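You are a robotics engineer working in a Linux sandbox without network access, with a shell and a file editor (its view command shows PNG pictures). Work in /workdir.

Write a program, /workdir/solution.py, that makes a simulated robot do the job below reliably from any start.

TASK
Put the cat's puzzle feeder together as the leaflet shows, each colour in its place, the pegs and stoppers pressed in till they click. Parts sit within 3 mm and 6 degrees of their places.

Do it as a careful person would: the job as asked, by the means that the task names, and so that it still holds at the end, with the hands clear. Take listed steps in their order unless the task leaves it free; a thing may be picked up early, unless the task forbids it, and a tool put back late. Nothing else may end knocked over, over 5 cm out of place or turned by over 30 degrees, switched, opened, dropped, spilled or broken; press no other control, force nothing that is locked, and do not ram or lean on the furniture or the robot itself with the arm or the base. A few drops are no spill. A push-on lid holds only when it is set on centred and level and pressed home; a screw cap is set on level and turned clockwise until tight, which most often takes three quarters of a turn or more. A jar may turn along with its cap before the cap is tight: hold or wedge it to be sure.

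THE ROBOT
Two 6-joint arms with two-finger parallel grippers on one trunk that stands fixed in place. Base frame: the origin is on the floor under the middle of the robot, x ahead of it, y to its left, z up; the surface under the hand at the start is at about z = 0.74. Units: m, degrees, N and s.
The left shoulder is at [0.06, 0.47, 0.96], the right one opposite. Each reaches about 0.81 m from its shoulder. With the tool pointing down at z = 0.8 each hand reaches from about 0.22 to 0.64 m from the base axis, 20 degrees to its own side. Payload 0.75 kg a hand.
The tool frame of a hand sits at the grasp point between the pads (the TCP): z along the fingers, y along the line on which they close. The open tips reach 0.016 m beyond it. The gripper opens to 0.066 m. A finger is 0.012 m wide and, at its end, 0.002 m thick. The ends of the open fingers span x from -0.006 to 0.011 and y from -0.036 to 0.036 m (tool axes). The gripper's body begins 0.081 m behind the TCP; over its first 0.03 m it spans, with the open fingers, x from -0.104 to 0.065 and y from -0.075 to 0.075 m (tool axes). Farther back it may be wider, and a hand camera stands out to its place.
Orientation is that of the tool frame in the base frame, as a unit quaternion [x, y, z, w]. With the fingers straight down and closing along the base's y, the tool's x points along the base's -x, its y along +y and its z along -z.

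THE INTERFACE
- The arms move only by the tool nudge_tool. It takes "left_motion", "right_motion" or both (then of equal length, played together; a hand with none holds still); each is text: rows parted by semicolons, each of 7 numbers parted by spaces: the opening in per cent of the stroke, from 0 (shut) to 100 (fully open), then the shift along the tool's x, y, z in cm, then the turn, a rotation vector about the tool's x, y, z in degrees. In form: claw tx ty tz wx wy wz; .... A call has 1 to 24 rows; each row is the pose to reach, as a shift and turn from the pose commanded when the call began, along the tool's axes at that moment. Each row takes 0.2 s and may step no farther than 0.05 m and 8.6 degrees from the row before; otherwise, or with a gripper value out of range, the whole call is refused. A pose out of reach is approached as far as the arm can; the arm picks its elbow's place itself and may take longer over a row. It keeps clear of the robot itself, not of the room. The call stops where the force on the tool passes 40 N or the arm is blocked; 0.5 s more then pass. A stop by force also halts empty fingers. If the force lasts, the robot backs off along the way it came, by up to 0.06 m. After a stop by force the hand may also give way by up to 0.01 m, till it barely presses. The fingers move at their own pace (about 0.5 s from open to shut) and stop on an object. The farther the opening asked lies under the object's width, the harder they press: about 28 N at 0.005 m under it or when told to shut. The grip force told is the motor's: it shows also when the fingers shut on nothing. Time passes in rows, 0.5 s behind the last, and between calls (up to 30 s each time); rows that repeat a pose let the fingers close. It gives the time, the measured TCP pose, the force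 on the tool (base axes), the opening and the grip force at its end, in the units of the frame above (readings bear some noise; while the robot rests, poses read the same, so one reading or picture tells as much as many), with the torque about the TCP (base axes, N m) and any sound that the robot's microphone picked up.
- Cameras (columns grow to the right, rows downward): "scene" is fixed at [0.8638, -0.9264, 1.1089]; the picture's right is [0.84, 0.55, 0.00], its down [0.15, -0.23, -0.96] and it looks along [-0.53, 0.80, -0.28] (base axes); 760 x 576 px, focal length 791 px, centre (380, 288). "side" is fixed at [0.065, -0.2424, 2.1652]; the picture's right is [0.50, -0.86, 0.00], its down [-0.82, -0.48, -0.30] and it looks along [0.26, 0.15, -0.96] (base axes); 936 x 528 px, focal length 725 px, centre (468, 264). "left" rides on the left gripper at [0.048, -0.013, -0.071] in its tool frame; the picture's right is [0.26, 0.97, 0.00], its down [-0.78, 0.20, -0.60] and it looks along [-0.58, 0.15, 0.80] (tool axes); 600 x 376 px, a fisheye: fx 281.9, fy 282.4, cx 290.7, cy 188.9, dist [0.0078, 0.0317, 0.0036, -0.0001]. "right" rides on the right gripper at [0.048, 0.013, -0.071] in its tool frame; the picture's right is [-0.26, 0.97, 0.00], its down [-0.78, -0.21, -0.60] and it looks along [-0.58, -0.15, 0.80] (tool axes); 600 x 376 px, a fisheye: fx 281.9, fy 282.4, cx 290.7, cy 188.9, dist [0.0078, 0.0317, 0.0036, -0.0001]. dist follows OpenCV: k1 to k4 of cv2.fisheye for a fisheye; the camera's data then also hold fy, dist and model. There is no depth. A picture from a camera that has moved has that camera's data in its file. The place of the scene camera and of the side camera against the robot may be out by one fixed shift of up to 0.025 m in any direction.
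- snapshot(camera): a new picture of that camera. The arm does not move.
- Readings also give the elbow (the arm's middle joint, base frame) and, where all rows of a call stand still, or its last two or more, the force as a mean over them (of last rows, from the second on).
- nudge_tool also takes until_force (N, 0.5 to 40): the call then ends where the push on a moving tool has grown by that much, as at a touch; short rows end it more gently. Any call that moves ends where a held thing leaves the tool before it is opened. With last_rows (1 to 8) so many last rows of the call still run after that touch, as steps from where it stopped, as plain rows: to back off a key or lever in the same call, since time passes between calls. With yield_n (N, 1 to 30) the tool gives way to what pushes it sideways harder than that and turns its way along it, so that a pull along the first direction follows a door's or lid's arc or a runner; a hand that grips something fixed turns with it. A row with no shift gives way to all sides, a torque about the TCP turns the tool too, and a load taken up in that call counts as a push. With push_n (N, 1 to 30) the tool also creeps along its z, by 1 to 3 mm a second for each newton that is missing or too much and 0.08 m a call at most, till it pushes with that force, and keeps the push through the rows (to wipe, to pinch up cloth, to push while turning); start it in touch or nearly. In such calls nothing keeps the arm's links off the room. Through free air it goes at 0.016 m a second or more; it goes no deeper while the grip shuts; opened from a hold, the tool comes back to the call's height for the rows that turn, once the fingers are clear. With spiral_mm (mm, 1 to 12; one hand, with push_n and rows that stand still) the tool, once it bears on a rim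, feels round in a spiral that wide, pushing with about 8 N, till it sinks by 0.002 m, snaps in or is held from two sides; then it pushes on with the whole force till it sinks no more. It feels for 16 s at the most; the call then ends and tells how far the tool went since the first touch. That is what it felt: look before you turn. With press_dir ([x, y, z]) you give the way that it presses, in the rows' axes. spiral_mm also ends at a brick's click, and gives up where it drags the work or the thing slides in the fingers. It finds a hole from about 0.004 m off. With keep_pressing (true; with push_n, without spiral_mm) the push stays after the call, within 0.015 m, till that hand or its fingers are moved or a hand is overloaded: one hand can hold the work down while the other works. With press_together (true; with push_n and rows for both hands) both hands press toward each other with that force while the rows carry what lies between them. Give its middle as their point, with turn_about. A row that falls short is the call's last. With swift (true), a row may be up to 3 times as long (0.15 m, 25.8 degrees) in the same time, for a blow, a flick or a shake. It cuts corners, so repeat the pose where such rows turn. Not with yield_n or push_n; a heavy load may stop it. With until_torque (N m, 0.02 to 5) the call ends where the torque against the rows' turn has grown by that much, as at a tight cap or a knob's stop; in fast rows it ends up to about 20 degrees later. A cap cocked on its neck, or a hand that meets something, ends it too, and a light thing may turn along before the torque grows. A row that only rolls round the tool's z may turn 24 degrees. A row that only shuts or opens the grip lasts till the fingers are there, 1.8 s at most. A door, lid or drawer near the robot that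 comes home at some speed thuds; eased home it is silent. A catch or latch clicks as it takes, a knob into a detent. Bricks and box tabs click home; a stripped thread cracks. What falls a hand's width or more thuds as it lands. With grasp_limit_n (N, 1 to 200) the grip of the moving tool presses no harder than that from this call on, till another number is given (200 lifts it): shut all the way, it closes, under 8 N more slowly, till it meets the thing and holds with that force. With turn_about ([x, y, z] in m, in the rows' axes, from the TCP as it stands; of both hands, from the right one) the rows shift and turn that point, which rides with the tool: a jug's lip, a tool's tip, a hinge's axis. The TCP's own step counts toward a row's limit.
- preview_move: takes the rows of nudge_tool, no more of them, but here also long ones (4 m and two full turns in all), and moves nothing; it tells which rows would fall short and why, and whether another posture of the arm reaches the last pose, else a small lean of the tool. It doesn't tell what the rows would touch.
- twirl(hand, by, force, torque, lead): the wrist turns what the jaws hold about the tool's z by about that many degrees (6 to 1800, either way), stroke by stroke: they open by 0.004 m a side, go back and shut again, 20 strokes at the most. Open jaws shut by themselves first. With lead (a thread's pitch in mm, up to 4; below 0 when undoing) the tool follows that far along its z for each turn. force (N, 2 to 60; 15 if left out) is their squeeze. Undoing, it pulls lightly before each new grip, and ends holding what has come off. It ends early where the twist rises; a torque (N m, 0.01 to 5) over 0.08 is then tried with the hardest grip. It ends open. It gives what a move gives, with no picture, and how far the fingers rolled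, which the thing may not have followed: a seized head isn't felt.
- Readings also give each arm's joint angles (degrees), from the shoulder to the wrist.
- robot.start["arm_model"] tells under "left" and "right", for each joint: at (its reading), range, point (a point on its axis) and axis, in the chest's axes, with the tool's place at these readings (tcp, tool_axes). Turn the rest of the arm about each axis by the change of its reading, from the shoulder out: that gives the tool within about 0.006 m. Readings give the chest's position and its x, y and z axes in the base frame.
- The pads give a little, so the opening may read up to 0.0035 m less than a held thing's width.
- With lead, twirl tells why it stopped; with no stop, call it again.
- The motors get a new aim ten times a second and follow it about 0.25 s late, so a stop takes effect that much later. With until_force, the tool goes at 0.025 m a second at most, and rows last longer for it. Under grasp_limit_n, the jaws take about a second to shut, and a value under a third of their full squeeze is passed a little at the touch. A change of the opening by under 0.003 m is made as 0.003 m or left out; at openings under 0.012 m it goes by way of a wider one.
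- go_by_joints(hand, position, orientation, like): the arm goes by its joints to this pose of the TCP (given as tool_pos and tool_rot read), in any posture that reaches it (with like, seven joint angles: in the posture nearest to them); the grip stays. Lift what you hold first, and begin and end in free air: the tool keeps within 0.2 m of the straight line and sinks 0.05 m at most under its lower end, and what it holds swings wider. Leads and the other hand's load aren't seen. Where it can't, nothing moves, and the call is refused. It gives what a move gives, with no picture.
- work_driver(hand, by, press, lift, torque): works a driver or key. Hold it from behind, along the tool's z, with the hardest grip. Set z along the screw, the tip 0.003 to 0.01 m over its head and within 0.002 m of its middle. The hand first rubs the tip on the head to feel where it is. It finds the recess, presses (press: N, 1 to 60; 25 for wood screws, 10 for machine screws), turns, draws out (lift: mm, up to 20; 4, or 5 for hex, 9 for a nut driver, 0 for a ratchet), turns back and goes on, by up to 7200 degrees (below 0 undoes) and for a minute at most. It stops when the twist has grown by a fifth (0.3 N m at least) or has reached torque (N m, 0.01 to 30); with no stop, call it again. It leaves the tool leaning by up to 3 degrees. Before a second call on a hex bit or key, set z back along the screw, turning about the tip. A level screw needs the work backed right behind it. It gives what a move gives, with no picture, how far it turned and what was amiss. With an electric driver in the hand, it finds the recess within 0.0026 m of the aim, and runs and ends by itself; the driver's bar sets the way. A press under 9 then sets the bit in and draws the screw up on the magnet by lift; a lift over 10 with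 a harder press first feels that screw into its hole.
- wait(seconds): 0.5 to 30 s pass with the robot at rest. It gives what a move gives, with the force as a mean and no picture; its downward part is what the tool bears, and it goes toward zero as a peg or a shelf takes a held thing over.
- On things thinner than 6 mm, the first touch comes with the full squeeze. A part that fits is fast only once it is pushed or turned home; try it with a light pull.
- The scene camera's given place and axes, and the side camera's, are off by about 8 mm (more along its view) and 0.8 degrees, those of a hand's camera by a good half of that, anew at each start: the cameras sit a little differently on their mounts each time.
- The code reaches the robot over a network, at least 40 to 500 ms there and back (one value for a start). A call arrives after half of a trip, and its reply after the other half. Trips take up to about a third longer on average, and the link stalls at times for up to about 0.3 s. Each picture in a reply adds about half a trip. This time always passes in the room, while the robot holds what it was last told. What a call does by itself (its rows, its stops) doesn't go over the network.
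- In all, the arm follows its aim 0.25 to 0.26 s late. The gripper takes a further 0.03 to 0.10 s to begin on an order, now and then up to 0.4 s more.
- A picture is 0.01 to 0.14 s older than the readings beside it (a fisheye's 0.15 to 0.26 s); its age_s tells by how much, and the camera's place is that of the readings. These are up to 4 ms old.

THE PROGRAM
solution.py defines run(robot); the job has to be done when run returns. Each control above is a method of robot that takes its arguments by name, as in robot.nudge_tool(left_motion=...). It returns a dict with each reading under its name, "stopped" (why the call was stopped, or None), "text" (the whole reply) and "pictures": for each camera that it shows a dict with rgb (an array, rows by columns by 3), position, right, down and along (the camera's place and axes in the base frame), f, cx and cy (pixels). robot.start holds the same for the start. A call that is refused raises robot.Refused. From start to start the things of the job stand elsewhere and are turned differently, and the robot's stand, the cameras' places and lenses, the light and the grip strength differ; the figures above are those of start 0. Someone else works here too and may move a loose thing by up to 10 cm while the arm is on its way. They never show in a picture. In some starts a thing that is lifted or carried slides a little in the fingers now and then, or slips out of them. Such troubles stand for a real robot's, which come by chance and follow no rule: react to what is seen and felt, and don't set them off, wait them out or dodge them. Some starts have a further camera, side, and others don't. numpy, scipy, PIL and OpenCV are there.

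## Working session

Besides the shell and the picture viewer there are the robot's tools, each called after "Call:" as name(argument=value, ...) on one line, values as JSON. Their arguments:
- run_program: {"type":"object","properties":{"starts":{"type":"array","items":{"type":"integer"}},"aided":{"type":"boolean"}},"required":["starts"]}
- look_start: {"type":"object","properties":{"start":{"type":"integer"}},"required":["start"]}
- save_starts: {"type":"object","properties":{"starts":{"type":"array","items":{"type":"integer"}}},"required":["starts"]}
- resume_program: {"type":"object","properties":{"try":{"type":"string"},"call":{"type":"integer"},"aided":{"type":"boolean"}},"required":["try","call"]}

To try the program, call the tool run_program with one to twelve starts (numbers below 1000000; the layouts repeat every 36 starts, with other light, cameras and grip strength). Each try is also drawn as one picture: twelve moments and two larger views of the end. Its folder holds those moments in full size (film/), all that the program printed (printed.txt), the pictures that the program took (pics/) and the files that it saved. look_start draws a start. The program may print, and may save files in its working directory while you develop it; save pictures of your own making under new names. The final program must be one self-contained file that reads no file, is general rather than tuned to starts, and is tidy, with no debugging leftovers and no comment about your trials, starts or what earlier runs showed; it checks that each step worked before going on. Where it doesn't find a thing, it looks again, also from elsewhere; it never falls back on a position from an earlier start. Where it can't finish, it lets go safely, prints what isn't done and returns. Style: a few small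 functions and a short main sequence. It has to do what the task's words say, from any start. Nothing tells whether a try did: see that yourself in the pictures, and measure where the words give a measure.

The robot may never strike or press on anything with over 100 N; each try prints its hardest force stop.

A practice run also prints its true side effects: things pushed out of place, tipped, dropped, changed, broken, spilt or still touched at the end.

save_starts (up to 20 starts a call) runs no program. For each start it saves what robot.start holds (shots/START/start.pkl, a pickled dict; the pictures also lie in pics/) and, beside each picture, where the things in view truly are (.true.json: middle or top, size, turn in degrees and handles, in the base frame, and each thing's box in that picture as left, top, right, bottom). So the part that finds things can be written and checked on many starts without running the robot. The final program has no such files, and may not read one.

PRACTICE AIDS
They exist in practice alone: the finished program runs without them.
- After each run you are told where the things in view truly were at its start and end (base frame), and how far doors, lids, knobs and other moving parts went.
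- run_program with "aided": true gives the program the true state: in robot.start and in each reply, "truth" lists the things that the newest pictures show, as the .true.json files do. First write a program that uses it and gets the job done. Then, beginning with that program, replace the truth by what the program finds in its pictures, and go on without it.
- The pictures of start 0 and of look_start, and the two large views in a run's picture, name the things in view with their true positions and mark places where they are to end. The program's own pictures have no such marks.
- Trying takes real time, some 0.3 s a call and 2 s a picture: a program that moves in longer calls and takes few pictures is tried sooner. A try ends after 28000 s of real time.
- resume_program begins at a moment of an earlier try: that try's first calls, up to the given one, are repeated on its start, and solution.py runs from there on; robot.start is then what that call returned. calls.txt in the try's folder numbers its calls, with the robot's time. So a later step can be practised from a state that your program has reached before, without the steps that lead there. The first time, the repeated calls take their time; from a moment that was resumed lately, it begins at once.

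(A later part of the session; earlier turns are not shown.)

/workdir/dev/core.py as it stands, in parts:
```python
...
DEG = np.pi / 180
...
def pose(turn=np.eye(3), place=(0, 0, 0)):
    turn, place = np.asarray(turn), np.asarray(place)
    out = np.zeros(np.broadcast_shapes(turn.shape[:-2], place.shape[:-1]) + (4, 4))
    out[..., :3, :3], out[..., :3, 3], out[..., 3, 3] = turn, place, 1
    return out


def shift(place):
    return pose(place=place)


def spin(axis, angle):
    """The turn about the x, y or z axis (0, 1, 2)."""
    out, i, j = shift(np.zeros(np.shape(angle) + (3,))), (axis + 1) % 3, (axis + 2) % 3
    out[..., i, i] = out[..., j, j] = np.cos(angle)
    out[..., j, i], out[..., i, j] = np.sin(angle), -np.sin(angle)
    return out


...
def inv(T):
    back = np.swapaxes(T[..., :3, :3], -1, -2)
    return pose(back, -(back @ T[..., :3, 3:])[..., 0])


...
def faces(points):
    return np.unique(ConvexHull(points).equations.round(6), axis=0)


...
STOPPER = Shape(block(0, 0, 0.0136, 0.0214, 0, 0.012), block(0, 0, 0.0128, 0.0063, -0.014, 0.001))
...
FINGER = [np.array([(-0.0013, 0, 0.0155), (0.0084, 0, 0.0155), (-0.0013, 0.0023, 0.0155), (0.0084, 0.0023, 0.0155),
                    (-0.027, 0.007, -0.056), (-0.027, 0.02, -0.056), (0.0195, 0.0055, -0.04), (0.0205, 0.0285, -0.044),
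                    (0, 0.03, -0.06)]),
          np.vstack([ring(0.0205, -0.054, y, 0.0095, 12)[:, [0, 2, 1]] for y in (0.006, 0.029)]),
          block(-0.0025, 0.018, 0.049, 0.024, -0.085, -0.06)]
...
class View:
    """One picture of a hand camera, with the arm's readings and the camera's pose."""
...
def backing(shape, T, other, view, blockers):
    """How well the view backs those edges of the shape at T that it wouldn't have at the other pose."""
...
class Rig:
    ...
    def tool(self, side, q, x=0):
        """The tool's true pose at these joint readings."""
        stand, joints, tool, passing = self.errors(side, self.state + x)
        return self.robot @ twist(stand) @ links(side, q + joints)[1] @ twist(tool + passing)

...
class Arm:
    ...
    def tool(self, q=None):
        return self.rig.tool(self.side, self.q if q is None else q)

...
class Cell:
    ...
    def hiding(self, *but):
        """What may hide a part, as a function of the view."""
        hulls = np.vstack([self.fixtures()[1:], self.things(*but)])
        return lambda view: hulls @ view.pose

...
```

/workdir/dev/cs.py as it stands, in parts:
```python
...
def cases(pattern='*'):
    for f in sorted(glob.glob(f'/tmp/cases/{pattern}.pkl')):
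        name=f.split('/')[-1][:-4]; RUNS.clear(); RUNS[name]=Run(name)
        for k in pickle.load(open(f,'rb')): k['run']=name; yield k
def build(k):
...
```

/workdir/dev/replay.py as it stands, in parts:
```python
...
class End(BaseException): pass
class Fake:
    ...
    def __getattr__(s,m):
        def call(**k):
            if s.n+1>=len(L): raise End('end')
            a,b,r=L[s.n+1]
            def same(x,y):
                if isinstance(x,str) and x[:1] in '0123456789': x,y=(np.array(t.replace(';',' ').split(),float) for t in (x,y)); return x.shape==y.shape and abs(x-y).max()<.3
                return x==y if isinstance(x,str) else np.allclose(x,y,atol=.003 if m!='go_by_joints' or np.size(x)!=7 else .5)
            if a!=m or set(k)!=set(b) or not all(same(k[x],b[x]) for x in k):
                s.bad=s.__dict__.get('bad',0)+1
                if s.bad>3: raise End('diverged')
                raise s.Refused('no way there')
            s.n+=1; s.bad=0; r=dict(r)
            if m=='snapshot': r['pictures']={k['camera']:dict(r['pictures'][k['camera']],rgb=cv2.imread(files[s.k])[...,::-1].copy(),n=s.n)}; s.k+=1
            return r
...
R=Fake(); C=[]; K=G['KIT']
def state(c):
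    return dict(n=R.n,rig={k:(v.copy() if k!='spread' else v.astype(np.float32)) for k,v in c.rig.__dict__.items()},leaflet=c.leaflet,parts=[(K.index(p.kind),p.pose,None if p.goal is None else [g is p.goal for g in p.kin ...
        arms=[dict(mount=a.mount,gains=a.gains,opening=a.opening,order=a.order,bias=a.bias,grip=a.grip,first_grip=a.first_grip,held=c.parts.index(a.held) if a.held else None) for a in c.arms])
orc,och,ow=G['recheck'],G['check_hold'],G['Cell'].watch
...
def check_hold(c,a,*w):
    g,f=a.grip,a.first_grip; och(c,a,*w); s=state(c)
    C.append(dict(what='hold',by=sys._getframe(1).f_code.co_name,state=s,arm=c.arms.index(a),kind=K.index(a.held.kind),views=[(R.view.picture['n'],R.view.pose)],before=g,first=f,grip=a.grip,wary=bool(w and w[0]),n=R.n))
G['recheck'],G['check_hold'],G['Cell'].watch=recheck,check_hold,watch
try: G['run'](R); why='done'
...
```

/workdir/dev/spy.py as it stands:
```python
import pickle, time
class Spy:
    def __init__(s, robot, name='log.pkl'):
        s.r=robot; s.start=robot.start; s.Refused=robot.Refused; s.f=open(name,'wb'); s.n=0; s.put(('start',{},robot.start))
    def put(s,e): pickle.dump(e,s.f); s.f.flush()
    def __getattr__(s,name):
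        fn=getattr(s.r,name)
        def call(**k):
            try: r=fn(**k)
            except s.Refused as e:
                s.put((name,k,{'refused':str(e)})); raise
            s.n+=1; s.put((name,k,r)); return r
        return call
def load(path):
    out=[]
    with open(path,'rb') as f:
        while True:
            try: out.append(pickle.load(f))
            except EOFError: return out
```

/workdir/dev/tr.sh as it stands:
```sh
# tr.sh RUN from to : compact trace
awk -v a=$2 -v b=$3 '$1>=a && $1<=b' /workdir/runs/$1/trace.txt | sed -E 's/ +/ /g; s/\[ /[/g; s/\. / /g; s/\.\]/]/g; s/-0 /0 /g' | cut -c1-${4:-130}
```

```bash
cd /workdir/dev; export OMP_NUM_THREADS=1 OPENBLAS_NUM_THREADS=1; (nohup python replay.py 025_start472 src025 > /tmp/r472.txt 2>&1 &); (nohup python replay.py 025_start470 src025 > /tmp/r470.txt 2>&1 &); cat ../src/p6_cell.py
```

```text
# ---------------------------------------------------------------- the work cell

FAINT, LIKELY, SURE = 0.3, 0.5, 0.68
SQUARE = grid(np.arange(-2, 3), np.arange(-2, 3), [0])


def odds(T):
    """Parts seldom lie upside down."""
    return 0.8 if T[2, 2] < -0.5 else 1.0


def likeliest(shape, paint, poses, plane, views, masks):
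    """The few poses that best cover the paint and meet edges: one from each row at most, moved a little in the plane."""
    inner, ranked = carry(poses, shape.middle + 0.9 * (shape.samples - shape.middle)), []
    fill = painted(paint, inner.reshape(len(poses), -1, 3), views, masks).reshape(inner.shape[:3]).mean(-1)
    for i in np.argsort(-fill.max(1))[:90]:
        near, edges, count = shift(0.0015 * plane) @ poses[i, fill[i].argmax()], 0, 10
        for view, camera in ((view, inv(view.pose)) for view in views[:3]):
            outline = view.outline(shape, camera @ near[12], 0.015)
            edges, count = edges + view.match(outline, camera @ near, 1.5), count + outline[2].sum()
        T = near[edges.argmax()]
        ranked.append((edges.max() / count * np.sqrt(fill[i].max()) * odds(T) / (1 + spill(paint, shape, T, views[:2], masks)), T))
    return [T for _, T in sorted(ranked, key=lambda one: -one[0])[:4]]


class Cell:
    """The two arms and all that is known about the table."""
    GROUND = Shape(block(0, 0, 3, 3, -0.2, TABLE))

    def __init__(self, robot):
        self.link, self.rig = Link(robot), Rig()
        self.arms = [Arm(self.link, self.rig, side) for side in (-1, 1)]
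        self.parts, self.views, self.hints, self.blanks = [], [], [], []
        self.oriented, self.stray, self.leaflet, self.lost_at = False, False, None, None

    def fixtures(self):
        hulls = [self.GROUND.hulls, MAT.hulls, BASE.bounds(self.rig.base)] if self.oriented else [self.GROUND.hulls]
        return np.vstack(hulls + ([] if self.leaflet is None else [LEAFLET.bounds(self.leaflet)]))

    def things(self, *but):
        for arm in self.arms:
            if arm.held:
                arm.held.pose = arm.tool() @ arm.grip
        for part in self.parts:
            if part.goal is not None:
                part.pose = self.rig.base @ part.goal
        return np.vstack([BASE.hulls[:0]] + [part.kind.shape.bounds(part.pose) for part in self.parts if part not in but])

    def obstacles(self, *but):
        return np.vstack([self.fixtures(), self.things(*but)])

    def loose(self, kind):
        return [part for part in self.parts if part.kind is kind and part.goal is None]

    def lacks(self, kind):
        return len(kind.goals) - sum(part.kind is kind for part in self.parts)

    def snap(self, arm):
        return self.link("snapshot", camera=arm.name)["pictures"][arm.name]

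    def look(self, arm):
        view = View(self.snap(arm), arm)
        self.stray = not self.rig.register(view, np.vstack([self.things(), self.other(arm).hulls()]))
        return view

    def watch(self, arm):
        """A look before a fine move, for which the mat and the base have to be in their places."""
        view = self.look(arm)
        if self.stray:
            raise Trouble("the base or the mat has moved")
        return view

    def route(self, arm, start, end):
        """Joint readings from start to end, arched up and drawn in as far as the scene calls for."""
        def gap(q):
            return np.minimum(gaps(arm.tool(q), spheres, hulls).min(1), body_gap(q) + 0.01)

        spheres, hulls = np.vstack(hand(arm.width)), np.vstack([self.obstacles(arm.held), self.other(arm).hulls()])
        if arm.held:
            spheres = np.vstack([spheres, np.c_[carry(arm.grip, arm.held.kind.shape.samples), np.zeros(40)]])
        t, best = np.linspace(0, 1, 25)[:, None], (-np.inf, None)
        need = np.minimum(0.03, np.minimum(gap(start[None]) + 0.1 * t, gap(end[None]) + 0.1 * (1 - t)))[:, 0] - 0.004
        for rise, tuck in ((0, 0), (4, 0), (8, 0), (14, 0), (14, 12), (22, 10), (30, 25), (45, 35)):
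            arch = np.minimum(1, 6 * np.minimum(t, 1 - t)) * np.radians([0, -rise - tuck / 2, tuck, 0, 0, 0])
            path = start + np.clip(1.2 * t - 0.1 if rise else t, 0, 1) * (end - start) + arch
            room = (gap(path) - need).min()
            best = max(best, (room, path[[2, 4, 12, 20, 22, 24]] if rise else path[[12, 24]]), key=lambda one: one[0])
            if room > 0:
                break
        return list(best[1])

    def park(self, arm):
        self.travel(arm, solve_arm(arm.side, aim((0.3, 0.48 * arm.side, 1.03), 0)))

    def travel(self, arm, end, opening=None):
        arm.follow(self.route(arm, arm.q, end) + [end], opening)

    def other(self, arm):
        return self.arms[self.arms[0] is arm]

    def use(self, arm):
        """Gets the other arm out of the way."""
        other = self.other(arm)
        if links(other.side, other.q)[1][1, 3] * other.side < 0.44:
            self.park(other)

    def viewpoint(self, arm, target, distance, heading, slantwise):
        """The joint readings and their cost for a clear view of the target, from above or slantwise, toward about that heading."""
        headings, leans = grid(np.arange(0, 360, 15), np.arange(-15, 50, 10)).T
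        tools = spin(2, headings * DEG) @ spin(1, np.pi - leans * DEG)
        tools = shift(target) @ tools @ shift(-arm.mount[:3, 3] - distance * unit(np.array([-0.26, 0.04 * arm.side, 1])))
        q = arm.joints(tools)
        slant = (leans - 30) / 22 if slantwise else (leans + 10) / 45
        cost = strain(q) + slant ** 2 + (1 - np.cos((headings - heading) * DEG)) + 0.1 * norm(q - arm.q)
        cost += crowding(gaps(tools, np.vstack(hand(STROKE)), self.obstacles()) - 0.025, 0.02)
        return cost.min(), q[cost.argmin()]

    def look_at(self, target, distance, heading, slantwise=False):
        cost, q, arm = min(((*self.viewpoint(arm, target, distance, heading, slantwise), arm) for arm in self.arms if not arm.held),
                           key=lambda one: one[0])
        if np.isfinite(cost):
            self.use(arm)
            self.travel(arm, q, STROKE)
            return self.look(arm)

    def look_twice(self, target, distance, slantwise):
        """Two views from above, or two slantwise ones from both ends of the base; these count only if they match the base."""
        headings = self.rig.state[2] / DEG + np.array([0, 180]) if slantwise else (45, 135)
        views = (self.look_at(target, distance, heading, slantwise) for heading in headings)
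        return [view for view in views if view and not (slantwise and self.stray)]

    def orient(self):
        """Finds each camera's mount, the base and the mat, and with them each arm's first calibration."""
        spots = grid(np.arange(0.26, 0.64, 0.012), np.arange(-0.24, 0.2, 0.012), np.arange(0, 360, 6) * DEG)
        for arm in self.arms:
            arm.anchor()
        for arm in self.arms:
            self.use(arm)
            pictures = [self.link.robot.start["pictures"][arm.name]]
            for x, y, heading in ((0.33, 0.1, -20), (0.28, 0.05, -10), (0.42, 0.12, -15), (0.36, 0.2, -50), (0.3, 0.14, 0)):
                self.travel(arm, solve_arm(arm.side, aim((x, y * arm.side, 1.01), heading * arm.side, -6)), STROKE)
                pictures.append(self.snap(arm))
                arm.mount, match = find_mount(pictures, arm)
                guesses = self.rig.robot @ flat_pose(*spots.T, MAT_HEIGHT)
                if match > 0.8 - 0.05 * len(pictures) and self.place_view(View(pictures[-1], arm), guesses, not self.oriented):
                    break
            else:
                raise Trouble("the base was not found")
        self.find_leaflet()

    def find_base(self):
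        """Finds the base and the mat again, if a view of the whole confirms that one of them has moved."""
        spots = grid(*[np.arange(-0.13, 0.131, 0.01)] * 2, np.arange(-45, 46, 5) * DEG)
        for heading in (90, 45, 135):
            view = self.look_at(self.rig.base[:3, 3], 0.3, heading)
            if view and (not self.stray or self.place_view(view, self.rig.base @ flat_pose(*spots.T), True, 0.7) and not self.stray):
                return
        raise Trouble("the base was not found again")

    def place_view(self, view, guesses, anew, strict=1.0):
        """Calibrates the view's arm by the base; anew also finds the mat, and the base's place on it."""
        T, found = sweep(BASE, guesses, [view], np.array([0.01, 0.01, 0.015, 0.08, 0.08, 0.05]), (7, 5, 3.5, 2.5, 1.5))
        if found.share < 0.7 * strict or found.hits.sum() < 170 * strict:
            return False
        base = flat_pose(*planar(T)) if anew else self.rig.base
        view.pose = base @ inv(T) @ view.pose
        if anew:
            spots = grid(*(base[:2, 3:] + np.arange(-0.18, 0.181, 0.008)), np.arange(-12, 13, 2) * DEG)
            T, found = sweep(MAT, flat_pose(*spots.T), [view], np.array([5, 5, 1, 3, 3, 15]) * 1e-3, (5, 3.5, 2.5, 1.5))
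            if found.share < 0.6 * strict or found.hits.sum() < 120 * strict:
                return False
            back = inv(flat_pose(*planar(T)))
            view.pose, self.rig.robot, self.views = back @ view.pose, back @ self.rig.robot, []
            self.leaflet, self.oriented = None if self.leaflet is None else back @ self.leaflet, True
            base = back @ base
            self.rig.jolt(0.004, 0.005)
        self.rig.adopt(view, base)
        self.stray = not self.rig.register(view, self.things())
        self.views.append(view)
        return True

    def find_leaflet(self):
        spots = grid(np.arange(-0.35, 0.35, 0.015), np.arange(0.13, 0.36, 0.01), np.arange(-30, 31, 3) * DEG)
        self.leaflet = sweep(LEAFLET, flat_pose(*spots.T) @ LEAN, self.views, np.array([10, 4, 6, 5, 20, 20]) * 1e-3, (5, 3.5, 2.5, 1.5))[0]

    def balance(self, arm):
        """Sets the camera's white balance by the mat."""
        spots, tones = grid(np.arange(-0.41, 0.41, 0.01), np.arange(-0.165, 0.135, 0.01), [0]), []
        for view in (view for view in self.views if view.arm is arm):
            points = carry(inv(view.pose), spots)
            seen = view.sees(points, self.fixtures()[2:] @ view.pose)
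            tones.append(view.sample(view.rgb, view.project(points)[None])[0][seen])
        arm.gains = np.array([92, 104, 109]) / np.median(np.vstack(tones), 0)

    def hiding(self, *but):
        """What may hide a part, as a function of the view."""
        hulls = np.vstack([self.fixtures()[1:], self.things(*but)])
        return lambda view: hulls @ view.pose

    def unexplained(self, view):
        """The part of the picture that shows neither the fingers, the leaflet nor a known part."""
        mask, camera = view.clear.copy(), inv(view.pose)
        for shape, T in [(LEAFLET, self.leaflet)] + [(part.kind.shape, part.pose) for part in self.parts]:
            points = carry(camera @ T, shape.points)
            if points[:, 2].max() > 0:
                view.blot(mask, points[cv2.convexHull(view.project(points).astype(np.float32), returnPoints=False)[:, 0]]
                          if shape is not LEAFLET else points)
        return mask

    def best_views(self, views, point, most=4):
        local = [carry(inv(view.pose), point[None]) for view in views]
        hide = self.fixtures()[-1:]
        ranked = [(norm(p)[0] ** 2 / p[0, 2], i) for i, p in enumerate(local) if views[i].sees(p, hide @ views[i].pose)[0]]
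        return [views[i] for _, i in sorted(ranked)[:most]]

    def terrain(self):
        """The height of the fixtures' tops, as a function of points."""
        spots, hulls = grid(np.arange(-0.7, 0.7, 0.002), np.arange(-0.3, 0.4, 0.002), [0]), self.fixtures()[:-1]
        heights = np.max([np.where(outside(hull[None, :12], spots)[0] < 0, -hull[12, 3], TABLE) for hull in hulls], 0).reshape(700, 350)
        return lambda p: heights[np.clip((p[..., 0] * 500 + 350.5).astype(int), 0, 699), np.clip((p[..., 1] * 500 + 150.5).astype(int), 0, 349)]

    def guesses(self, kind, paint, spot, views, masks, ground):
        """The likeliest resting poses near a spot."""
        shape, dropped = kind.shape, any(norm((blank - spot)[:2]) < 0.1 for blank in self.blanks)
        for ups in (kind.ups, kind.falls) if dropped and kind.falls else (kind.ups,):
            poses = shift(spot + 0.17 * shape.radius * SQUARE) @ rests(kind, ups)[:, None] @ shift(-shape.middle)
            rim = carry(poses, shape.samples)
            poses[..., 2, 3] += (ground(rim) - rim[..., 2]).max(-1)
            yield from likeliest(shape, paint, poses, SQUARE, views, masks)

    def weigh(self, kind, T, views, sigma=(2, 2, 2, 100, 100, 100), blurs=(2.5, 1.5)):
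        """Fits a part's outline near T and rates it by its edges and its paint."""
        T, found = fit_pose(kind.shape, T, views, np.array(sigma) * 1e-3, shift(carry(T, kind.shape.middle[None])[0]),
                            self.hiding(), blurs=blurs, gap=0.008)
        points = carry(T, kind.shape.middle + 0.85 * (kind.shape.samples - kind.shape.middle))
        fills = [painted(paint, points[None], views, [view.clear for view in views])[0] for paint in kind.paints]
        fill = np.average(fills, 1, 1e-3 + (outside(self.fixtures(), points) > 0).all(0)).max()
        return Part(kind, T, score=found.share * fill ** 0.25 * odds(T))

    @staticmethod
    def patches(shape, paint, masks, ground):
        """The spots on the table where the views show a patch of the paint of about the shape's size, the plainest first."""
        spots = grid(np.linspace(-0.62, 0.62, 310), np.arange(-0.2, 0.38, 0.004), [0]).reshape(310, -1, 3)
        spots[..., 2] = ground(spots) + np.ptp(shape.corners, axis=0).min() / 2
        heat, blur = painted(paint, spots, masks.keys(), masks.values()), shape.radius / 0.016
        heat[(outside(MAT.hulls[1:, :12], spots.reshape(-1, 3)) < 0.004).any(0).reshape(heat.shape)] *= 0.4
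        heat = cv2.GaussianBlur(heat, (0, 0), blur) - 1.3 * cv2.GaussianBlur(heat, (0, 0), 3 * blur)
        peaks = (heat == cv2.dilate(heat, np.ones((5, 5)))) & (heat > 0.04)
        return spots[peaks][np.argsort(-heat[peaks])][:14]

    def search(self, kind, views, least=LIKELY):
        """Adds the missing parts of a kind that the views show at least so well, and notes fainter ones for a closer look."""
        missing, ground, found = self.lacks(kind), self.terrain(), []
        masks = {view: self.unexplained(view) for view in views}
        for T in self.homes(kind):
            near = self.best_views(views, carry(T, kind.shape.middle[None])[0])
            found += [self.weigh(kind, T, near, (1, 1, 1, 10, 10, 10), ())] if near else []
        for paint in kind.paints:
            for spot in self.patches(kind.shape, paint, masks, ground):
                near = self.best_views(views, spot)
                if near and sum(part.score > SURE for part in self.apart(found)) < missing:
                    found += [self.weigh(kind, T, near) for T in self.guesses(kind, paint, spot, near, [masks[view] for view in near], ground)]
        for part in found:
            part.score -= 0.05 * min(3, sum(norm(blank - part.centre) < 0.015 for blank in self.blanks))
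        found = self.apart(found)
        self.parts += [replace(part, least=least) for part in found if part.score > least][:missing]
        self.hints += [part.centre for part in found if FAINT < part.score <= least][:2 * self.lacks(kind)]

    def homes(self, kind):
        """The poses in which a kind stands in its rack or in the base."""
        return kind.racks + [self.rig.base @ goal for goal in kind.goals]

    def apart(self, found):
        """The best of the found parts that don't run into each other or into known ones."""
        kept = []
        for part in sorted(found, key=lambda one: -one.score):
            hulls = np.vstack([self.things()] + [other.kind.shape.bounds(other.pose) for other in kept])
            shape = part.kind.shape
            core = carry(part.pose, shape.middle + 0.7 * (shape.samples - shape.middle))
            if (outside(hulls, core) < 0).any(0).mean() < 0.1:
                kept.append(part)
        return kept
```

```bash
cd /workdir/dev; export OMP_NUM_THREADS=1 OPENBLAS_NUM_THREADS=1; cat > g7.py <<'EOF'
from cs import *
Q=shift(0.006*Z)@spin(1,np.array([90,180,270])*DEG)@shift(-0.006*Z)
def vote(shape,T,views,blockers):
    return [sum(backing(shape,twin,T,v,blockers(v))-backing(shape,T,twin,v,blockers(v)) for v in views) for twin in T@Q]
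for pat in sys.argv[1:]:
  out={}
  for k in cases(pat):
    if k['kind']!=2: continue
    c,views=build(k); v=views[0]
    if k['what']=='hold':
        arm=c.arms[k['arm']]; planes=faces(FINGER[0])@shift(-arm.width/2*Y)
        bare=View(v.picture,arm,False); bare.pose=v.pose; tool=v.pose@inv(arm.mount); fingers=np.array([planes,planes*[1,-1,1,1]])@arm.mount
        x=vote(STOPPER,tool@k['grip'],[bare],lambda _:fingers); t='h'
    else:
        c.parts.pop(k['part']); x=vote(STOPPER,k['pose'],views,c.hiding()); t='r%d'%len(views)
    out.setdefault(k['run'],[]).append('%d%s:%+.0f/%+.0f'%(k['n'],t,max(x[0],x[2]),x[1]))
  for r,o in out.items(): print(r,' '.join(o),flush=True)
EOF
cat cs.py; time python g7.py '022*' '023*' '024*'; cat /tmp/r47*.txt
```

```text
"Cases dumped by replay.py, rebuilt with the current core."
from rp import *
RUNS={}
def cases(pattern='*'):
    for f in sorted(glob.glob(f'/tmp/cases/{pattern}.pkl')):
        name=f.split('/')[-1][:-4]; RUNS.clear(); RUNS[name]=Run(name)
        for k in pickle.load(open(f,'rb')): k['run']=name; yield k
def build(k):
    R=RUNS[k['run']]; d=k['state']; c=Cell(Dead(R.L[0][2])); c.rig.__dict__.update(d['rig']); c.leaflet=d['leaflet']; c.oriented=True
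    c.parts=[Part(KIT[i],T,None if g is None else KIT[i].goals[g],s) for i,T,g,s in d['parts']]
    for a,e in zip(c.arms,d['arms']):
        for x in ('mount','gains','opening','order','bias','grip','first_grip'): setattr(a,x,e[x])
        a.held=None if e['held'] is None else c.parts[e['held']]
    views=[]
    for n,T in k['views']: v=R.view(c,n); v.pose=T; views.append(v)
    return c,views
def crop(v,items,T,shape,size=(300,250),z=2):
    u=v.project(carry(inv(v.pose)@T,shape.middle[None]))[0]; return cv2.getRectSubPix(draw(v,items,z,.012),size,tuple(u*z))
022_start363 44r2:-28/-34 140r1:-16/-17 147h:-18/-32 149h:-21/-41 158r1:-17/-28 160r1:-7/-19 167h:-5/-7 169h:-4/-13 172h:-2/-15 191r1:-23/-23 207r2:-24/-54 209r1:-12/-24 216h:+3/-6 218h:-7/-12 227r1:-15/-6 229r1:-14/-4 236h:+3/-4 239h:+2/-0 242h:-2/-2
022_start395 51r2:-25/-39
023_start397 44r2:-61/-83 131r1:-10/-22 138h:-22/-32 140h:+4/-28 143h:-4/-25 162r1:-28/-35 169h:+0/-7 171h:+0/-14 180r1:-0/+0 184r1:-26/-20 191h:-5/-29 194h:-2/-11 203r1:-27/-21 205r1:-9/-2 212h:+2/-3 214h:-2/+3 217h:-2/+3 224h:-2/+3 231h:+0/-0 238h:+0/-0 248h:+0/-0 255h:+0/+0 265h:+0/-0 272h:+0/-2 281h:+0/+1 283h:+2/-1 292r1:-7/+1 294r1:-6/-2 301h:+1/-1 303h:+2/-4 306h:-1/-0
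023_start401 43r2:-31/-48 47r2:-21/-47 174r1:-14/-28 181h:-30/-28 183h:-29/-44 192r1:-23/-38 195r1:+4/-24 202h:+9/-6 205h:-9/-5 208h:-5/-10 226r1:-15/-29 233h:-23/-30 235h:-26/-35 244r1:-14/-28 247r1:-10/-20 254h:-14/-27 257h:+8/-29 260h:+8/-20
023_start411 40r2:-61/-58
023_start412 43r2:-22/-50 156r1:-8/-26 163h:-9/-28 166h:-13/-28 169h:-5/-27 188r1:-31/-39 195h:-6/-17 197h:-7/-20 206r1:-16/-37 210r2:-48/-70 212r1:-8/-2 219h:-2/-1 222h:+5/-4 225h:-2/-1
023_start416 41r2:-27/-64 46r2:-24/-52 171r1:-15/-36 178h:-20/-30 180h:-23/-33 189h:+2/-2 192h:-2/-5 195h:-2/-5 212r1:-24/-29 226r1:-18/-30 233h:-6/-19 235h:-11/-28 244r1:-21/-31 248r1:-14/-25 255h:-20/-35 257h:-20/-35 266r1:-13/-26 269r1:-8/-23 276h:-1/-27 279h:+10/-24 282h:+2/-22
023_start418 49r2:-26/-59 151r1:-13/-34 158h:-24/-39 160h:-23/-43 169r1:-20/-42 172r1:+7/-28 179h:+6/-19 182h:-6/-16 185h:-5/-16 202r1:-17/-15 209h:-10/-20 212h:-8/-15 224h:-8/-4 226h:+3/-6 229h:-5/-4
023_start424 51r2:-38/-52 57r2:-19/-39
023_start431 45r2:-25/-33 137r1:-19/-29 140r1:-18/-28 147h:-28/-42 149h:-25/-42 158r1:-19/-38 161r1:-17/-38 168h:-27/-40 171h:-18/-11 174h:-17/-8 191r1:+1/-22 198h:+7/-26 200h:-0/-18 203h:-0/-14
024_start433 44r2:-60/-87 156r1:-8/-20 163h:-22/-33 165h:-2/-34 168h:+4/-30 207r1:-1/-23 226r1:+2/-12 233h:-12/-30 235h:-3/-24 238h:-10/-28 257r1:-27/-36 264h:+0/-9 266h:+0/-14 275r1:-9/-2 279r1:-12/-9 285r2:-54/-58 289r1:-27/-26 296h:-3/-28 299h:-9/-28 308r1:-26/-28 310r1:-14/-3 317h:+4/+1 319h:+0/+1 322h:+0/+5 335h:+0/+4 348h:+0/+7 361h:+0/+7 374h:+0/+8 387h:+0/+7 400h:+0/+4 413h:+0/+8 425h:+0/+8 427h:+0/+2 436r1:-24/-15 438r1:-11/-8 445h:+0/-8 447h:+0/+3 450h:+0/+1 457h:+0/+4 464h:+0/+3 477h:+0/+3 490h:+0/+2 503h:+0/+2 516h:+0/-0 529h:+0/+1 541h:+0/+4 543h:+0/-4 552r1:-29/-28 554r1:-13/-1 561h:+2/-1 563h:-2/+3 566h:-2/+4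 573h:-2/+1 580h:-1/+2 587h:-2/+1 597h:-2/+3 604h:-2/-0 614h:-2/+4 621h:-2/-0 630h:-2/+3 632h:+2/-2 641r1:-6/-4 644r1:-28/-28 651h:-24/-32 653h:-18/-21 656h:-13/-24
024_start434 45r2:-34/-57 50r2:-29/-43 205r1:-18/-28 220r2:-23/-42 222r1:-17/-27 229h:-26/-40 231h:-28/-40 240r1:-20/-32 242r1:-16/-28 249h:-27/-34 252h:-16/-32 255h:-6/-34 272r1:-16/-29 279h:-21/-24 282h:-24/-18 293h:-3/-11 295h:-3/-11 298h:-4/-11 321r1:-9/-5 338r1:-3/-5 345h:+8/-10 347h:-5/-9 350h:-6/-3 363r1:-2/+4 369r2:+3/-13 387r1:-8/+8 393r2:-3/-1 399r1:-20/-37 406h:-32/-32 409h:-32/-43 418r1:-17/-34 421r1:-7/-28 428h:-11/-27 431h:+5/-26 434h:-0/-27 451r1:-12/-24 457r2:+1/-29 475r1:-6/-2 482h:+15/-22 484h:-14/-24 487h:-13/-22
024_start447 44r2:-51/-72 183r1:-23/-32 190h:-33/-23 193h:-26/-22 202r1:-28/-32 204r1:-12/-2 211h:+0/-3 214h:+0/-1 217h:+0/-3 224h:+0/-1 231h:+0/-1 238h:+0/-0 248h:+0/-3 255h:+0/-0 265h:+0/-2 272h:+0/-2 281h:+0/-3 284h:+1/-6 293r1:+6/+1 295r1:+8/+0 302r2:+0/-5 304r1:+8/+2 311h:+0/+10 314h:+0/+12 317h:+0/+12 330r1:-0/-0 335r2:+9/-22 354r1:-13/-2 359r2:+13/-2 368r2:-19/+19 371r1:-4/+23 378h:-2/+30 380h:-0/+25 383h:-9/+22 422r1:-6/+23 440r1:-2/+10 447h:-2/+12 449h:+7/+14 452h:-1/+13 491r1:-3/+6 509r1:-0/+4 514r2:+16/+29 524h:-0/+22 527h:-5/+19 530h:+16/+16 572r1:-6/+19 579h:+1/+29 581h:-6/+29 584h:+6/+29 623r1:-4/+20 640r1:+3/+9 647h:-3/+27 649h:-0/+29 652h:+5/+30 689r1:-3/+10 707r1:+2/+20 714h:+10/+37 716h:+14/+36 719h:-1/+26 756r1:+1/+23 775r1:-5/+15 782h:-6/+14 784h:-4/+15 787h:-10/+18 794h:+13/+36 801h:+7/+34 812r1:+4/-16 817r2:+7/-9 824r1:-14/-10 831h:+6/-24 833h:-7/-25 842r1:-23/-22 844r1:+3/+0 848r2:-34/-52 857h:-2/-1 860h:-0/-8 863h:+1/-8 876r1:-1/+8 882r2:-6/-13 889r1:-17/-28 896h:-27/-41 899h:-16/-2 902h:-12/-7 915r1:-1/-3 920r2:+7/+3 928r1:+19/-5 935h:+23/+7 938h:+21/-5 941h:+13/-13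 954r1:+3/-7 960r2:-3/-17 968r1:-24/-24 975h:+8/+12 978h:+3/-1 987r1:-15/-21 989r1:-9/-25 996h:-23/-34 999h:-6/-20 1002h:-1/-18 1013r1:+2/-9 1019r2:+7/+19 1026r1:-18/-25 1033h:-22/-37 1035h:-22/-38 1044r1:-17/-32 1047r1:-13/-32 1054h:-28/-42 1056h:-28/-38 1065r1:-18/-34
real	0m20.742s
user	0m10.864s
sys	0m0.223s
```

```bash
cd /workdir/dev; cat ../src/p7_route.py | sed -n 1,170p; for f in ../runs/019_*/trace.txt ../runs/02*/trace.txt; do if grep -q push_home $f; then echo "$(echo $f | cut -d/ -f3): $(grep -A6 push_home $f | grep 'push_home\|DONE\| plan ' | sed -E 's/ +/ /g' | cut -c1-24 | tr '\n' ';')"; fi; done; cat /tmp/r47*.txt
```

```text
# ---------------------------------------------------------------- planning

BERTH, HARD = np.array([0, 0, 0, 0.0025]), 10


@dataclass
class Leg:
    """One hand's share of a move: where it takes the part and, for a hand-over, where it then holds it out."""
    arm: Arm
    grasp: Grasp
    tool: np.ndarray
    opening: float
    offer: np.ndarray = None


@dataclass(eq=False)
class Stop:
    """A pose of a part, which it enters from that height above. rest is the cost of getting from there to the goal."""
    pose: np.ndarray
    entry: float = 0.0
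    rest: float = 100.0
    goal: object = None

    def rate(self, arms, kind, grasps, hulls, only=None):
        """Works out what it costs each arm to hold the part here by each grasp."""
        self.arms, self.grasps = arms, grasps
        self.ways = {arm: stances(arm, kind, self.pose, grasps, hulls, self.entry > 0) for arm in arms if only in (None, arm)}
        self.cost = np.array([self.ways[arm][0] if arm in self.ways else np.full(len(grasps), np.inf) for arm in arms])
        if self.entry:
            self.cost += [1 + (self.pose @ grasp.pose)[2, :3] @ SIGHT for grasp in grasps]
        return self

    def leg(self, index):
        i, k = np.unravel_index(index, self.cost.shape)
        _, tools, openings = self.ways[self.arms[i]]
        return Leg(self.arms[i], self.grasps[k], tools[k], openings[k])


def clear_spots(cell, part):
    """Spots with room for the part: before each arm, between them, and on the base away from its holes."""
    spots, base = grid(np.arange(-0.52, 0.53, 0.01), np.arange(-0.14, 0.18, 0.01), [0]), cell.rig.base
    spots[:, 2] = cell.terrain()(spots)
    on_base, rims = spots[:, 2] == DECK, np.vstack([carry(base, BASE.points), MAT.points])
    hulls = np.vstack([MAT.hulls[1:], cell.things(part)])[:, :12]
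    room = np.minimum(KDTree(rims[:, :2]).query(spots[:, :2])[0] + 0.008 * (spots[:, 2] <= 0),
                      np.minimum(outside(hulls, spots), outside(hulls, spots + 0.05 * Z)).min(0))
    worth = np.minimum(room - part.kind.shape.radius, 0.05) * 5 - 9 * (room < 0.9 * part.kind.shape.radius + 0.004)
    wishes = carry(cell.rig.robot, np.array([[x, y, MAT_HEIGHT] for x, y in ((0.45, -0.4), (0.4, 0), (0.45, 0.4), (0.38, 0))]))
    return [spots[np.argmax(worth - norm(spots - wish) - 20 * (on_base != (i == 3)))] for i, wish in enumerate(wishes)]


def grounded(shape, T, low=np.inf):
    """The pose T, moved so that the shape stands over the origin and nothing, nor the height low, is under it."""
    return shift(-min(low, carry(T, shape.corners)[:, 2].min()) * Z - carry(T, shape.middle[None])[0] * [1, 1, 0]) @ T


def spare_stops(cell, part):
    """Where the part may be put down for a while: in a free rack or on a clear spot."""
    kind, things = part.kind, cell.things(part)
    stops = [Stop(T, kind.entry) for T in kind.racks if (outside(things, carry(T, kind.shape.samples)) > 0).all()]
    for spot, up in product(clear_spots(cell, part), kind.ups[:2 if kind.turns is HALF else 1]):
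        stops += [Stop(T) for T in shift(spot) @ ROUND[::24 if up is UP else 3] @ grounded(kind.shape, up)]
    return stops


def last_resorts(cell, arm):
    """Stops at which the hand can lay its part down, however that lies in the fingers."""
    hanging = grounded(arm.held.kind.shape, aim(0 * Z, 0, 15) @ arm.grip, -0.02)
    return [Stop(T, rest=200) for spot in clear_spots(cell, arm.held) for T in shift(spot) @ ROUND[::3] @ hanging]


def rough_grasps(cell, part, hulls):
    """The best few shallow or skewed grasps, which only serve to get the part out of a tight spot."""
    skews = grid([0], [0], [0, -0.0025], [-0.3, 0, 0.3], [0], [-0.35, 0, 0.35])
    grasps = [Grasp(grasp.pose @ shift(TIP) @ twist(skew) @ shift(-TIP), grasp.width + 0.006 * norm(skew), grasp.cost + 2 + 3 * norm(skew), np.inf)
              for grasp in part.kind.grasps for skew in skews]
    cost = Stop(part.pose).rate(cell.arms, part.kind, grasps, hulls).cost.min(0)
    return [grasps[i] for i in np.argsort(cost)[:12] if np.isfinite(cost[i])]


def chart(cell, part, goal, grasps, hulls):
    """The goal and the spare stops, rated, each with its cost to the goal."""
    stops = [Stop(cell.rig.base @ goal, part.kind.entry, 0, goal)] + spare_stops(cell, part)
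    for stop in stops:
        stop.rate(cell.arms, part.kind, grasps, hulls)
    stops[0].cost += [grasp.risk for grasp in grasps]
    for stop in stops[1:] * 2:
        stop.rest = min(stop.rest, 2 + min((stop.cost + after.cost).min() + after.rest for after in stops))
    return stops


def onward(stops):
    """What it costs each arm, by each grasp, to get the part to its goal by way of one of the stops."""
    return np.min([np.minimum(stop.cost + stop.rest, 30) for stop in stops], 0)


def take_over(cell, kind, T, giver, stops, hulls, planned=None):
    """The other hand's best way to take a part that is held out at T: its cost and its leg."""
    air = Stop(T).rate(cell.arms, kind, stops[0].grasps, hulls, cell.other(giver))
    total = air.cost + onward(stops) + [np.inf if grasp.rough else 5 * (planned not in (None, grasp)) for grasp in air.grasps]
    return total.min(), air.leg(total.argmin()) if np.isfinite(total).any() else None


def hand_overs(cell, kind, here, stops, hulls):
    """Ways to pass the part to the other hand: their cost and their legs."""
    firm = np.where([grasp.rough for grasp in here.grasps], np.inf, here.cost)
    count = np.isfinite(firm).sum()
    for index in np.argsort(firm, axis=None)[:count:1 + count // 40]:
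        first = here.leg(index)
        for lean, roll in product((45, 70), range(-135, 180, 45)):
            offer = cell.rig.robot @ aim((0.42, 0, MAT_HEIGHT + 0.16), -75 * first.arm.side, lean, roll)
            cost = firm.flat[index] + strain(first.arm.joints(offer)) + 3
            if np.isfinite(cost):
                both = np.vstack([hulls, hand_hulls(offer, first.grasp.width) - BERTH])
                rest, second = take_over(cell, kind, offer @ inv(first.grasp.pose), first.arm, stops, both)
                yield cost + rest, [replace(first, offer=offer), second]


def choose(cell, parts, goal, doubt):
    """The part that is easiest to bring to the goal; one that lies on the base comes first."""
    def effort(part):
        here, end = (Stop(T).rate(cell.arms, part.kind, part.kind.grasps, cell.obstacles(part)).cost for T in (part.pose, cell.rig.base @ goal))
        on_base = outside(BASE.bounds(cell.rig.base)[:, :12], part.centre[None])[0, 0] < 0
        return min((here + end + [grasp.risk for grasp in part.kind.grasps]).min(), 6) + min(here.min(), 12) + 2 * doubt * RNG.exponential() - 50 * on_base
    return min(parts, key=effort)


def holds(cell, part, hulls, doubt=0):
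    """The part's stop, rated for its own grasps and, if these are poor, for rough ones too."""
    here = Stop(part.pose).rate(cell.arms, part.kind, part.kind.grasps, hulls)
    if here.cost.min() + doubt > 4:
        here.rate(cell.arms, part.kind, part.kind.grasps + rough_grasps(cell, part, hulls), hulls)
    return here


def obstacles_at_step(cell, part):
    """What will be in the way when the part's turn comes."""
    step = KIT.index(part.kind)
    built = [kind.shape.bounds(cell.rig.base @ goal) for kind in KIT[:step] for goal in kind.goals]
    return np.vstack([cell.obstacles(*[other for other in cell.parts if other.goal is None and other.kind in KIT[:step + 1]]), *built])


def trapped(cell, part):
    """Whether the part will be hard to take when its turn comes, or much harder than now."""
    later = holds(cell, part, obstacles_at_step(cell, part)).cost.min()
    return later > HARD or later > 5 and later > holds(cell, part, cell.obstacles(part)).cost.min() + 2


def plan(cell, part, goal, doubt, aside=False):
    """The legs of the part's next move and the stops that it may go to. With doubt, other grasps get their turn."""
    hulls = cell.obstacles(part)
    here = holds(cell, part, hulls, doubt)
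    tips = np.array([carry(tools, TIP[None])[:, 0] for _, tools, _ in here.ways.values()])
    here.cost += doubt * RNG.exponential(size=here.cost.shape) + 3 * sum(norm(tips - spot) < 0.005 for spot in part.barred)
    stops = chart(cell, part, goal, here.grasps, hulls)[1 if aside else 0:]
    total = here.cost + onward(stops)
    ways = [(total.min(), [here.leg(total.argmin())])]
    if total.min() > 7:
        ways += hand_overs(cell, part.kind, here, stops, hulls)
    cost, legs = min(ways, key=lambda way: way[0])
    if np.isinf(cost):
        raise Trouble(f"no way to take the {part.kind.name}")
    return legs, stops


019_start294:  257 push_home; 272 plan stopper [-137.;
020_start309:  391 push_home; 406 plan stopper [-137.;
022_start360:  306 push_home; 319 DONE stopper 67; 319 plan tall peg [407.;
022_start375:  421 push_home; 438 plan tall peg [-122;
024_start433:  207 push_home; 224 plan stopper [ 8.7 ;
024_start434:  321 push_home; 336 plan stopper [-15.8; 369 push_home; 385 plan stopper [-15.1; 457 push_home; 473 plan stopper [-9.7 ;
024_start447:  335 push_home; 351 plan stopper [ 24.9; 422 push_home; 438 plan stopper [ 21. ; 491 push_home; 506 plan stopper [ 22.8; 623 push_home; 638 plan stopper [ 20.2; 689 push_home; 704 plan stopper [ 20.7; 756 push_home; 772 plan stopper [ 21.9;
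024_start454:  221 push_home; 238 plan stopper [ 41.5; 271 push_home; 282 DONE stopper 121; 282 plan stopper [-185.;
024_start460:  790 push_home; 806 plan stopper [103.7; 981 push_home; 996 plan stopper [102.7;
025_start470:  719 push_home; 728 DONE short peg 101; 728 plan fence [336.1 -;
025_start472:  458 push_home; 473 plan stopper [-136.; 526 push_home; 542 plan stopper [-134.; 596 push_home; 612 plan stopper [-133.; 666 push_home; 682 plan stopper [-130.;
025_start496:  270 push_home; 285 plan stopper [109.1;
```

```bash
cd /workdir/dev; export OMP_NUM_THREADS=1 OPENBLAS_NUM_THREADS=1; for i in $(seq 40); do if pgrep -f replay.py >/dev/null; then sleep 5; fi; done; cat /tmp/r47*.txt; python g7.py '025*'
```

```text
Traceback (most recent call last):
  File "/workdir/dev/replay.py", line 41, in <module>
    try: G['run'](R); why='done'
         ~~~~~~~~^^^
  File "<string>", line 1833, in run
  File "<string>", line 1814, in do_step
  File "<string>", line 1784, in fit_part
  File "<string>", line 1743, in persist
  File "<string>", line 1783, in advance
  File "<string>", line 1731, in move
  File "<string>", line 1692, in put
  File "<string>", line 1656, in lower
TypeError: '<' not supported between instances of 'NoneType' and 'float'
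Traceback (most recent call last):
  File "/workdir/dev/replay.py", line 41, in <module>
    try: G['run'](R); why='done'
         ~~~~~~~~^^^
  File "<string>", line 1833, in run
  File "<string>", line 1814, in do_step
  File "<string>", line 1784, in fit_part
  File "<string>", line 1743, in persist
  File "<string>", line 1783, in advance
  File "<string>", line 1731, in move
  File "<string>", line 1692, in put
  File "<string>", line 1656, in lower
TypeError: '<' not supported between instances of 'NoneType' and 'float'
```

```bash
cd /workdir/dev; export OMP_NUM_THREADS=1 OPENBLAS_NUM_THREADS=1; python - <<'EOF'
s=open('replay.py').read()
s=s.replace("g,f=a.grip,a.first_grip; och(c,a,*w); s=state(c)","g,f=a.grip,a.first_grip; out=och(c,a,*w); s=state(c)").replace("wary=bool(w and w[0]),n=R.n))\n","wary=bool(w and w[0]),n=R.n)); return out\n")
s=s.replace("if s.n+1>=len(L): raise End('end')","if s.n+1>=min(len(L),int(os.environ.get('UPTO',9999))): raise End('end')")
open('replay.py','w').write(s)
EOF
(UPTO=770 nohup python replay.py 025_start472 src025 > /tmp/r472.txt 2>&1 &); (UPTO=830 nohup python replay.py 025_start475 src025 > /tmp/r475.txt 2>&1 &); sh tr.sh 025_start475 440 830 130 | grep -v " at \[" | head -130
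```

```text
 441 let_go w16.5
 444 recheck 0.49 [3.7 53.6]
 448 recheck 0.36 [0.1 0 ]
 448 plan short peg [352.5 31.2 25.1] up [0.8 0 0.6] right w18 o34 lean -44 c0.0 doubt 0.0 (False,)
 450 recheck 0.42 [0.9 12.7]
 454 recheck 0.17 [7.5 0.8]
 461 closed w16.8 miss [-2 0.4 0.4 -0.4 0 0.1]
 463 grip 19/80 w16.5 [0 0 0 0 0 -0] slid -0.03 reg 176/231
 463 place GOAL [90.7 69.5 22 ] cost 1.0 rest 0.0 lean 10 q [34 55 50 8 71 -68]
 466 grip 5/80 w16.5 [0 0 0 0 0 0] slid 0.06 reg 204/234
 466 TROUBLE the short peg lies askew in the fingers
 466 recover
 468 grip 7/80 w16.5 [2.3 -0.1 -1.7 -0.1 -44.4 -0.1] slid 0.57 reg 220/254
 468 place rack [355 32 14] cost 0.4 rest 3.2 lean -35 q [-6 38 95 37 63 52]
 471 grip 40/65 w16.5 [0 -0.1 0 0 0 -0.1] slid -0.01 reg 191/234
 474 grip 38/65 w16.5 [-0.1 0 0 0 0.1 0 ] slid 0.06 reg 198/233
 481 grip 38/65 w16.5 [0.1 0 0 0 0 0 ] slid -0.17 reg 196/232
 488 grip 29/66 w16.5 [-1.2 -0.1 0.7 0 -11.6 -0.1] slid 0.30 reg 190/233
 496 let_go w16.5
 499 recheck 0.46 [4.1 61 ]
 503 recheck 0.35 [0.2 0 ]
 503 plan short peg [352.2 30.9 25.3] up [0.9 0.1 0.5] right w18 o34 lean -51 c0.0 doubt 0.4 (False,)
 505 recheck 0.41 [1 15]
 509 recheck 0.24 [2.4 112.9]
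 516 closed w16.2 miss [0.1 0.6 -0.9 -0.4 -0.2 -0.2]
 518 grip 15/78 w16.2 [0.1 0 0 0 0.1 0 ] slid 0.07 reg 204/277
 518 place GOAL [91 69.2 22 ] cost 0.9 rest 0.0 lean 9 q [34 56 48 7 73 -74]
 521 grip 9/77 w16.2 [0 0 0 0 0 -0] slid -0.04 reg 202/244
 521 TROUBLE the short peg lies askew in the fingers
 521 recover
 523 grip 14/75 w16.2 [-0.1 0 -0.1 0 0 0 ] slid 0.19 reg 223/269
 523 place rack [300 32 14] cost 0.3 rest 3.2 lean 9 q [15 34 92 8 56 -111]
 525 grip 17/77 w16.2 [0 0 0 0 0 0] slid -0.06 reg 336/378
 528 grip 18/75 w16.2 [-0.1 0 0 0.1 -0.1 0 ] slid -0.04 reg 332/366
 536 let_go w16.2
 539 recheck 0.36 [14 90]
 543 recheck 0.45 [14.3 90.1]
 543 plan short peg [117.3 132.4 9 ] up [1 0 -0] right w18 o26 lean 16 c0.0 doubt 0.8 (False,)
 545 recheck 0.48 [1.2 0.5]
 550 recheck 0.58 [1 0.1]
 557 closed w16.5 miss [1.7 -0.9 1.7 0.3 0.1 0 ]
 559 grip 49/74 w16.5 [1.2 0 0.9 0 0.3 0.1] slid 0.11 reg 127/159
 559 place spot [481.5 -30 -3 ] cost 0.6 rest 7.0 lean 0 q [-9 27 117 -1 36 -98]
 561 grip 46/71 w16.5 [0 0 0.1 0 0 -0.2] slid 0.06 reg 36/44
 567 let_go w16.5
 570 look [73 15] [117 64] base moved [0 0 0]
 570 recheck 0.54 [2.9 0 ]
 570 plan short peg [488.5 -27.5 -3 ] up [1 0.3 0 ] right w18 o34 lean 40 c0.0 doubt 0.8 (False,)
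 572 look [49 20] [97 93] base moved [0 0 0]
 572 recheck 0.55 [0.9 0.3]
 577 closed w16.5 miss [0.4 -0.7 -0.5 0.3 0.2 0 ]
 579 grip 23/58 w16.5 [-0.1 -0.1 -0.1 0 -0.1 0 ] slid 0.02 reg 90/115
 579 place rack [355 88 14] cost 0.6 rest 3.2 lean -50 q [-10 42 96 63 58 52]
 582 look [175 126] [236 131] base moved [1.4 -0.5 -0.5]
 582 grip 33/56 w16.5 [-0.3 -0.1 -0.2 0 0 0 ] slid 0.03 reg 301/367
 585 grip 40/58 w16.5 [-0.1 0 0 0 -0.1 -0.1] slid 0.06 reg 290/346
 595 let_go w16.5
 598 recheck 0.43 [4.3 61.7]
 602 recheck 0.39 [0.4 0 ]
 602 plan short peg [351.4 89 24.5] up [0.9 0 0.5] right w18 o34 lean 62 c0.0 doubt 0.8 (False,)
 604 look [129 55] [181 133] base moved [0.1 -0.1 0 ]
 604 recheck 0.31 [4.3 7.7]
 609 recheck 0.13 [7.1 1.2]
 609 TROUBLE the short peg isn't where it was
 609 recover
 613 survey 4 fe76 fe73 fe68 re86 ye85 bl74 we85 we78 we77 sh68 sh52 missing ['short peg'] hints 1
 617 recheck 0.58 [1.1 1 ]
 617 plan short peg [355.3 88.5 19.1] up [0 0 1] right w18 o34 lean 9 c0.0 doubt 1.2 (False,)
 619 recheck 0.57 [2 0.9]
 624 closed w16.5 miss [0.9 0.8 0.5 -0.1 -0.1 0.3]
 626 grip 33/73 w16.5 [-0.3 -0.1 -0.2 0.1 -0.4 0 ] slid 0.07 reg 195/267
 626 place GOAL [91.6 69.4 22 ] cost 1.0 rest 0.0 lean 10 q [33 55 51 8 71 -72]
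 628 grip 47/74 w16.5 [0.1 0 0 0.1 0.1 0 ] slid -0.03 reg 226/261
 631 grip 37/74 w16.5 [0.1 0.1 0.1 -0.1 0.3 0 ] slid 0.04 reg 176/201
 639 TEXT heard: snap
 641 let_go w16.5
 643 DONE short peg 252
 643 ===== short peg [45 24 22]
 643 plan short peg [309.1 21 23 ] up [1 0.1 0 ] right w18 o34 lean 45 c0.0 doubt 0.0 (False,)
 645 recheck 0.39 [1.2 1.2]
 650 recheck 0.38 [0.6 0.4]
 657 closed w16.5 miss [-0.6 -0.9 -1.8 0.1 0 -0.2]
 659 grip 25/55 w16.5 [-0.6 0 -0.5 0 1.1 0 ] slid 0.15 reg 216/303
 659 place GOAL [47.6 23.3 22 ] cost 0.6 rest 0.0 lean -44 q [57 48 76 -56 54 -74]
 661 grip 44/54 w16.5 [0.2 -0.1 -0.1 0 -0.2 0 ] slid 0.06 reg 187/195
 664 grip 45/55 w16.5 [0 0 0 0 0.1 0 ] slid 0.07 reg 141/144
 673 TEXT heard: snap
 676 let_go w16.5
 678 DONE short peg 35
 678 ===== short peg [133 24 22]
 705 survey 12 fe76 fe73 fe68 re86 ye85 bl74 we85 we78 we77 missing ['short peg'] hints 0
 727 survey 22 fe76 fe73 fe68 re86 ye85 bl74 we85 we78 we77 sh50 missing [] hints 0
 731 recheck 0.55 [4.5 1.5]
 731 plan short peg [255 -2.5 15.5] up [1 0 0] right w18 o34 lean 42 c0.0 doubt 0.0 (False,)
 731 ROUTE gap 2.7 at 35/36 ends 54.0 2.7
 733 recheck 0.51 [5.5 1.5]
 738 let_go w0.0
 740 TROUBLE the fingers missed the short peg
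 740 recover
 740 let_go w34.0
 746 survey 2 fe76 fe73 fe68 re86 ye85 bl74 we85 we78 we77 missing ['short peg'] hints 1
 772 survey 14 fe76 fe73 fe68 re86 ye85 bl74 we85 we78 we77 missing ['short peg'] hints 1
 774 survey 15 fe76 fe73 fe68 re86 ye85 bl74 we85 we78 we77 sh51 missing [] hints 0
 778 recheck 0.58 [4.3 3.5]
 778 plan short peg [269.3 -7.1 15.5] up [1 0 0] right w10 o26 lean 1 c0.8 doubt 0.4 (False,)
 780 recheck 0.46 [2.2 1.2]
 784 recheck 0.58 [0.1 0.1]
 791 let_go w0.0
 793 TROUBLE the fingers missed the short peg
 793 recover
 797 survey 2 fe76 fe73 fe68 re86 ye85 bl74 we85 we78 we77 missing ['short peg'] hints 1
 823 survey 14 fe76 fe73 fe68 re86 ye85 bl74 we85 we78 we77 missing ['short peg'] hints 1
 825 survey 15 fe76 fe73 fe68 re86 ye85 bl74 we85 we78 we77 missing ['short peg'] hints 1
```

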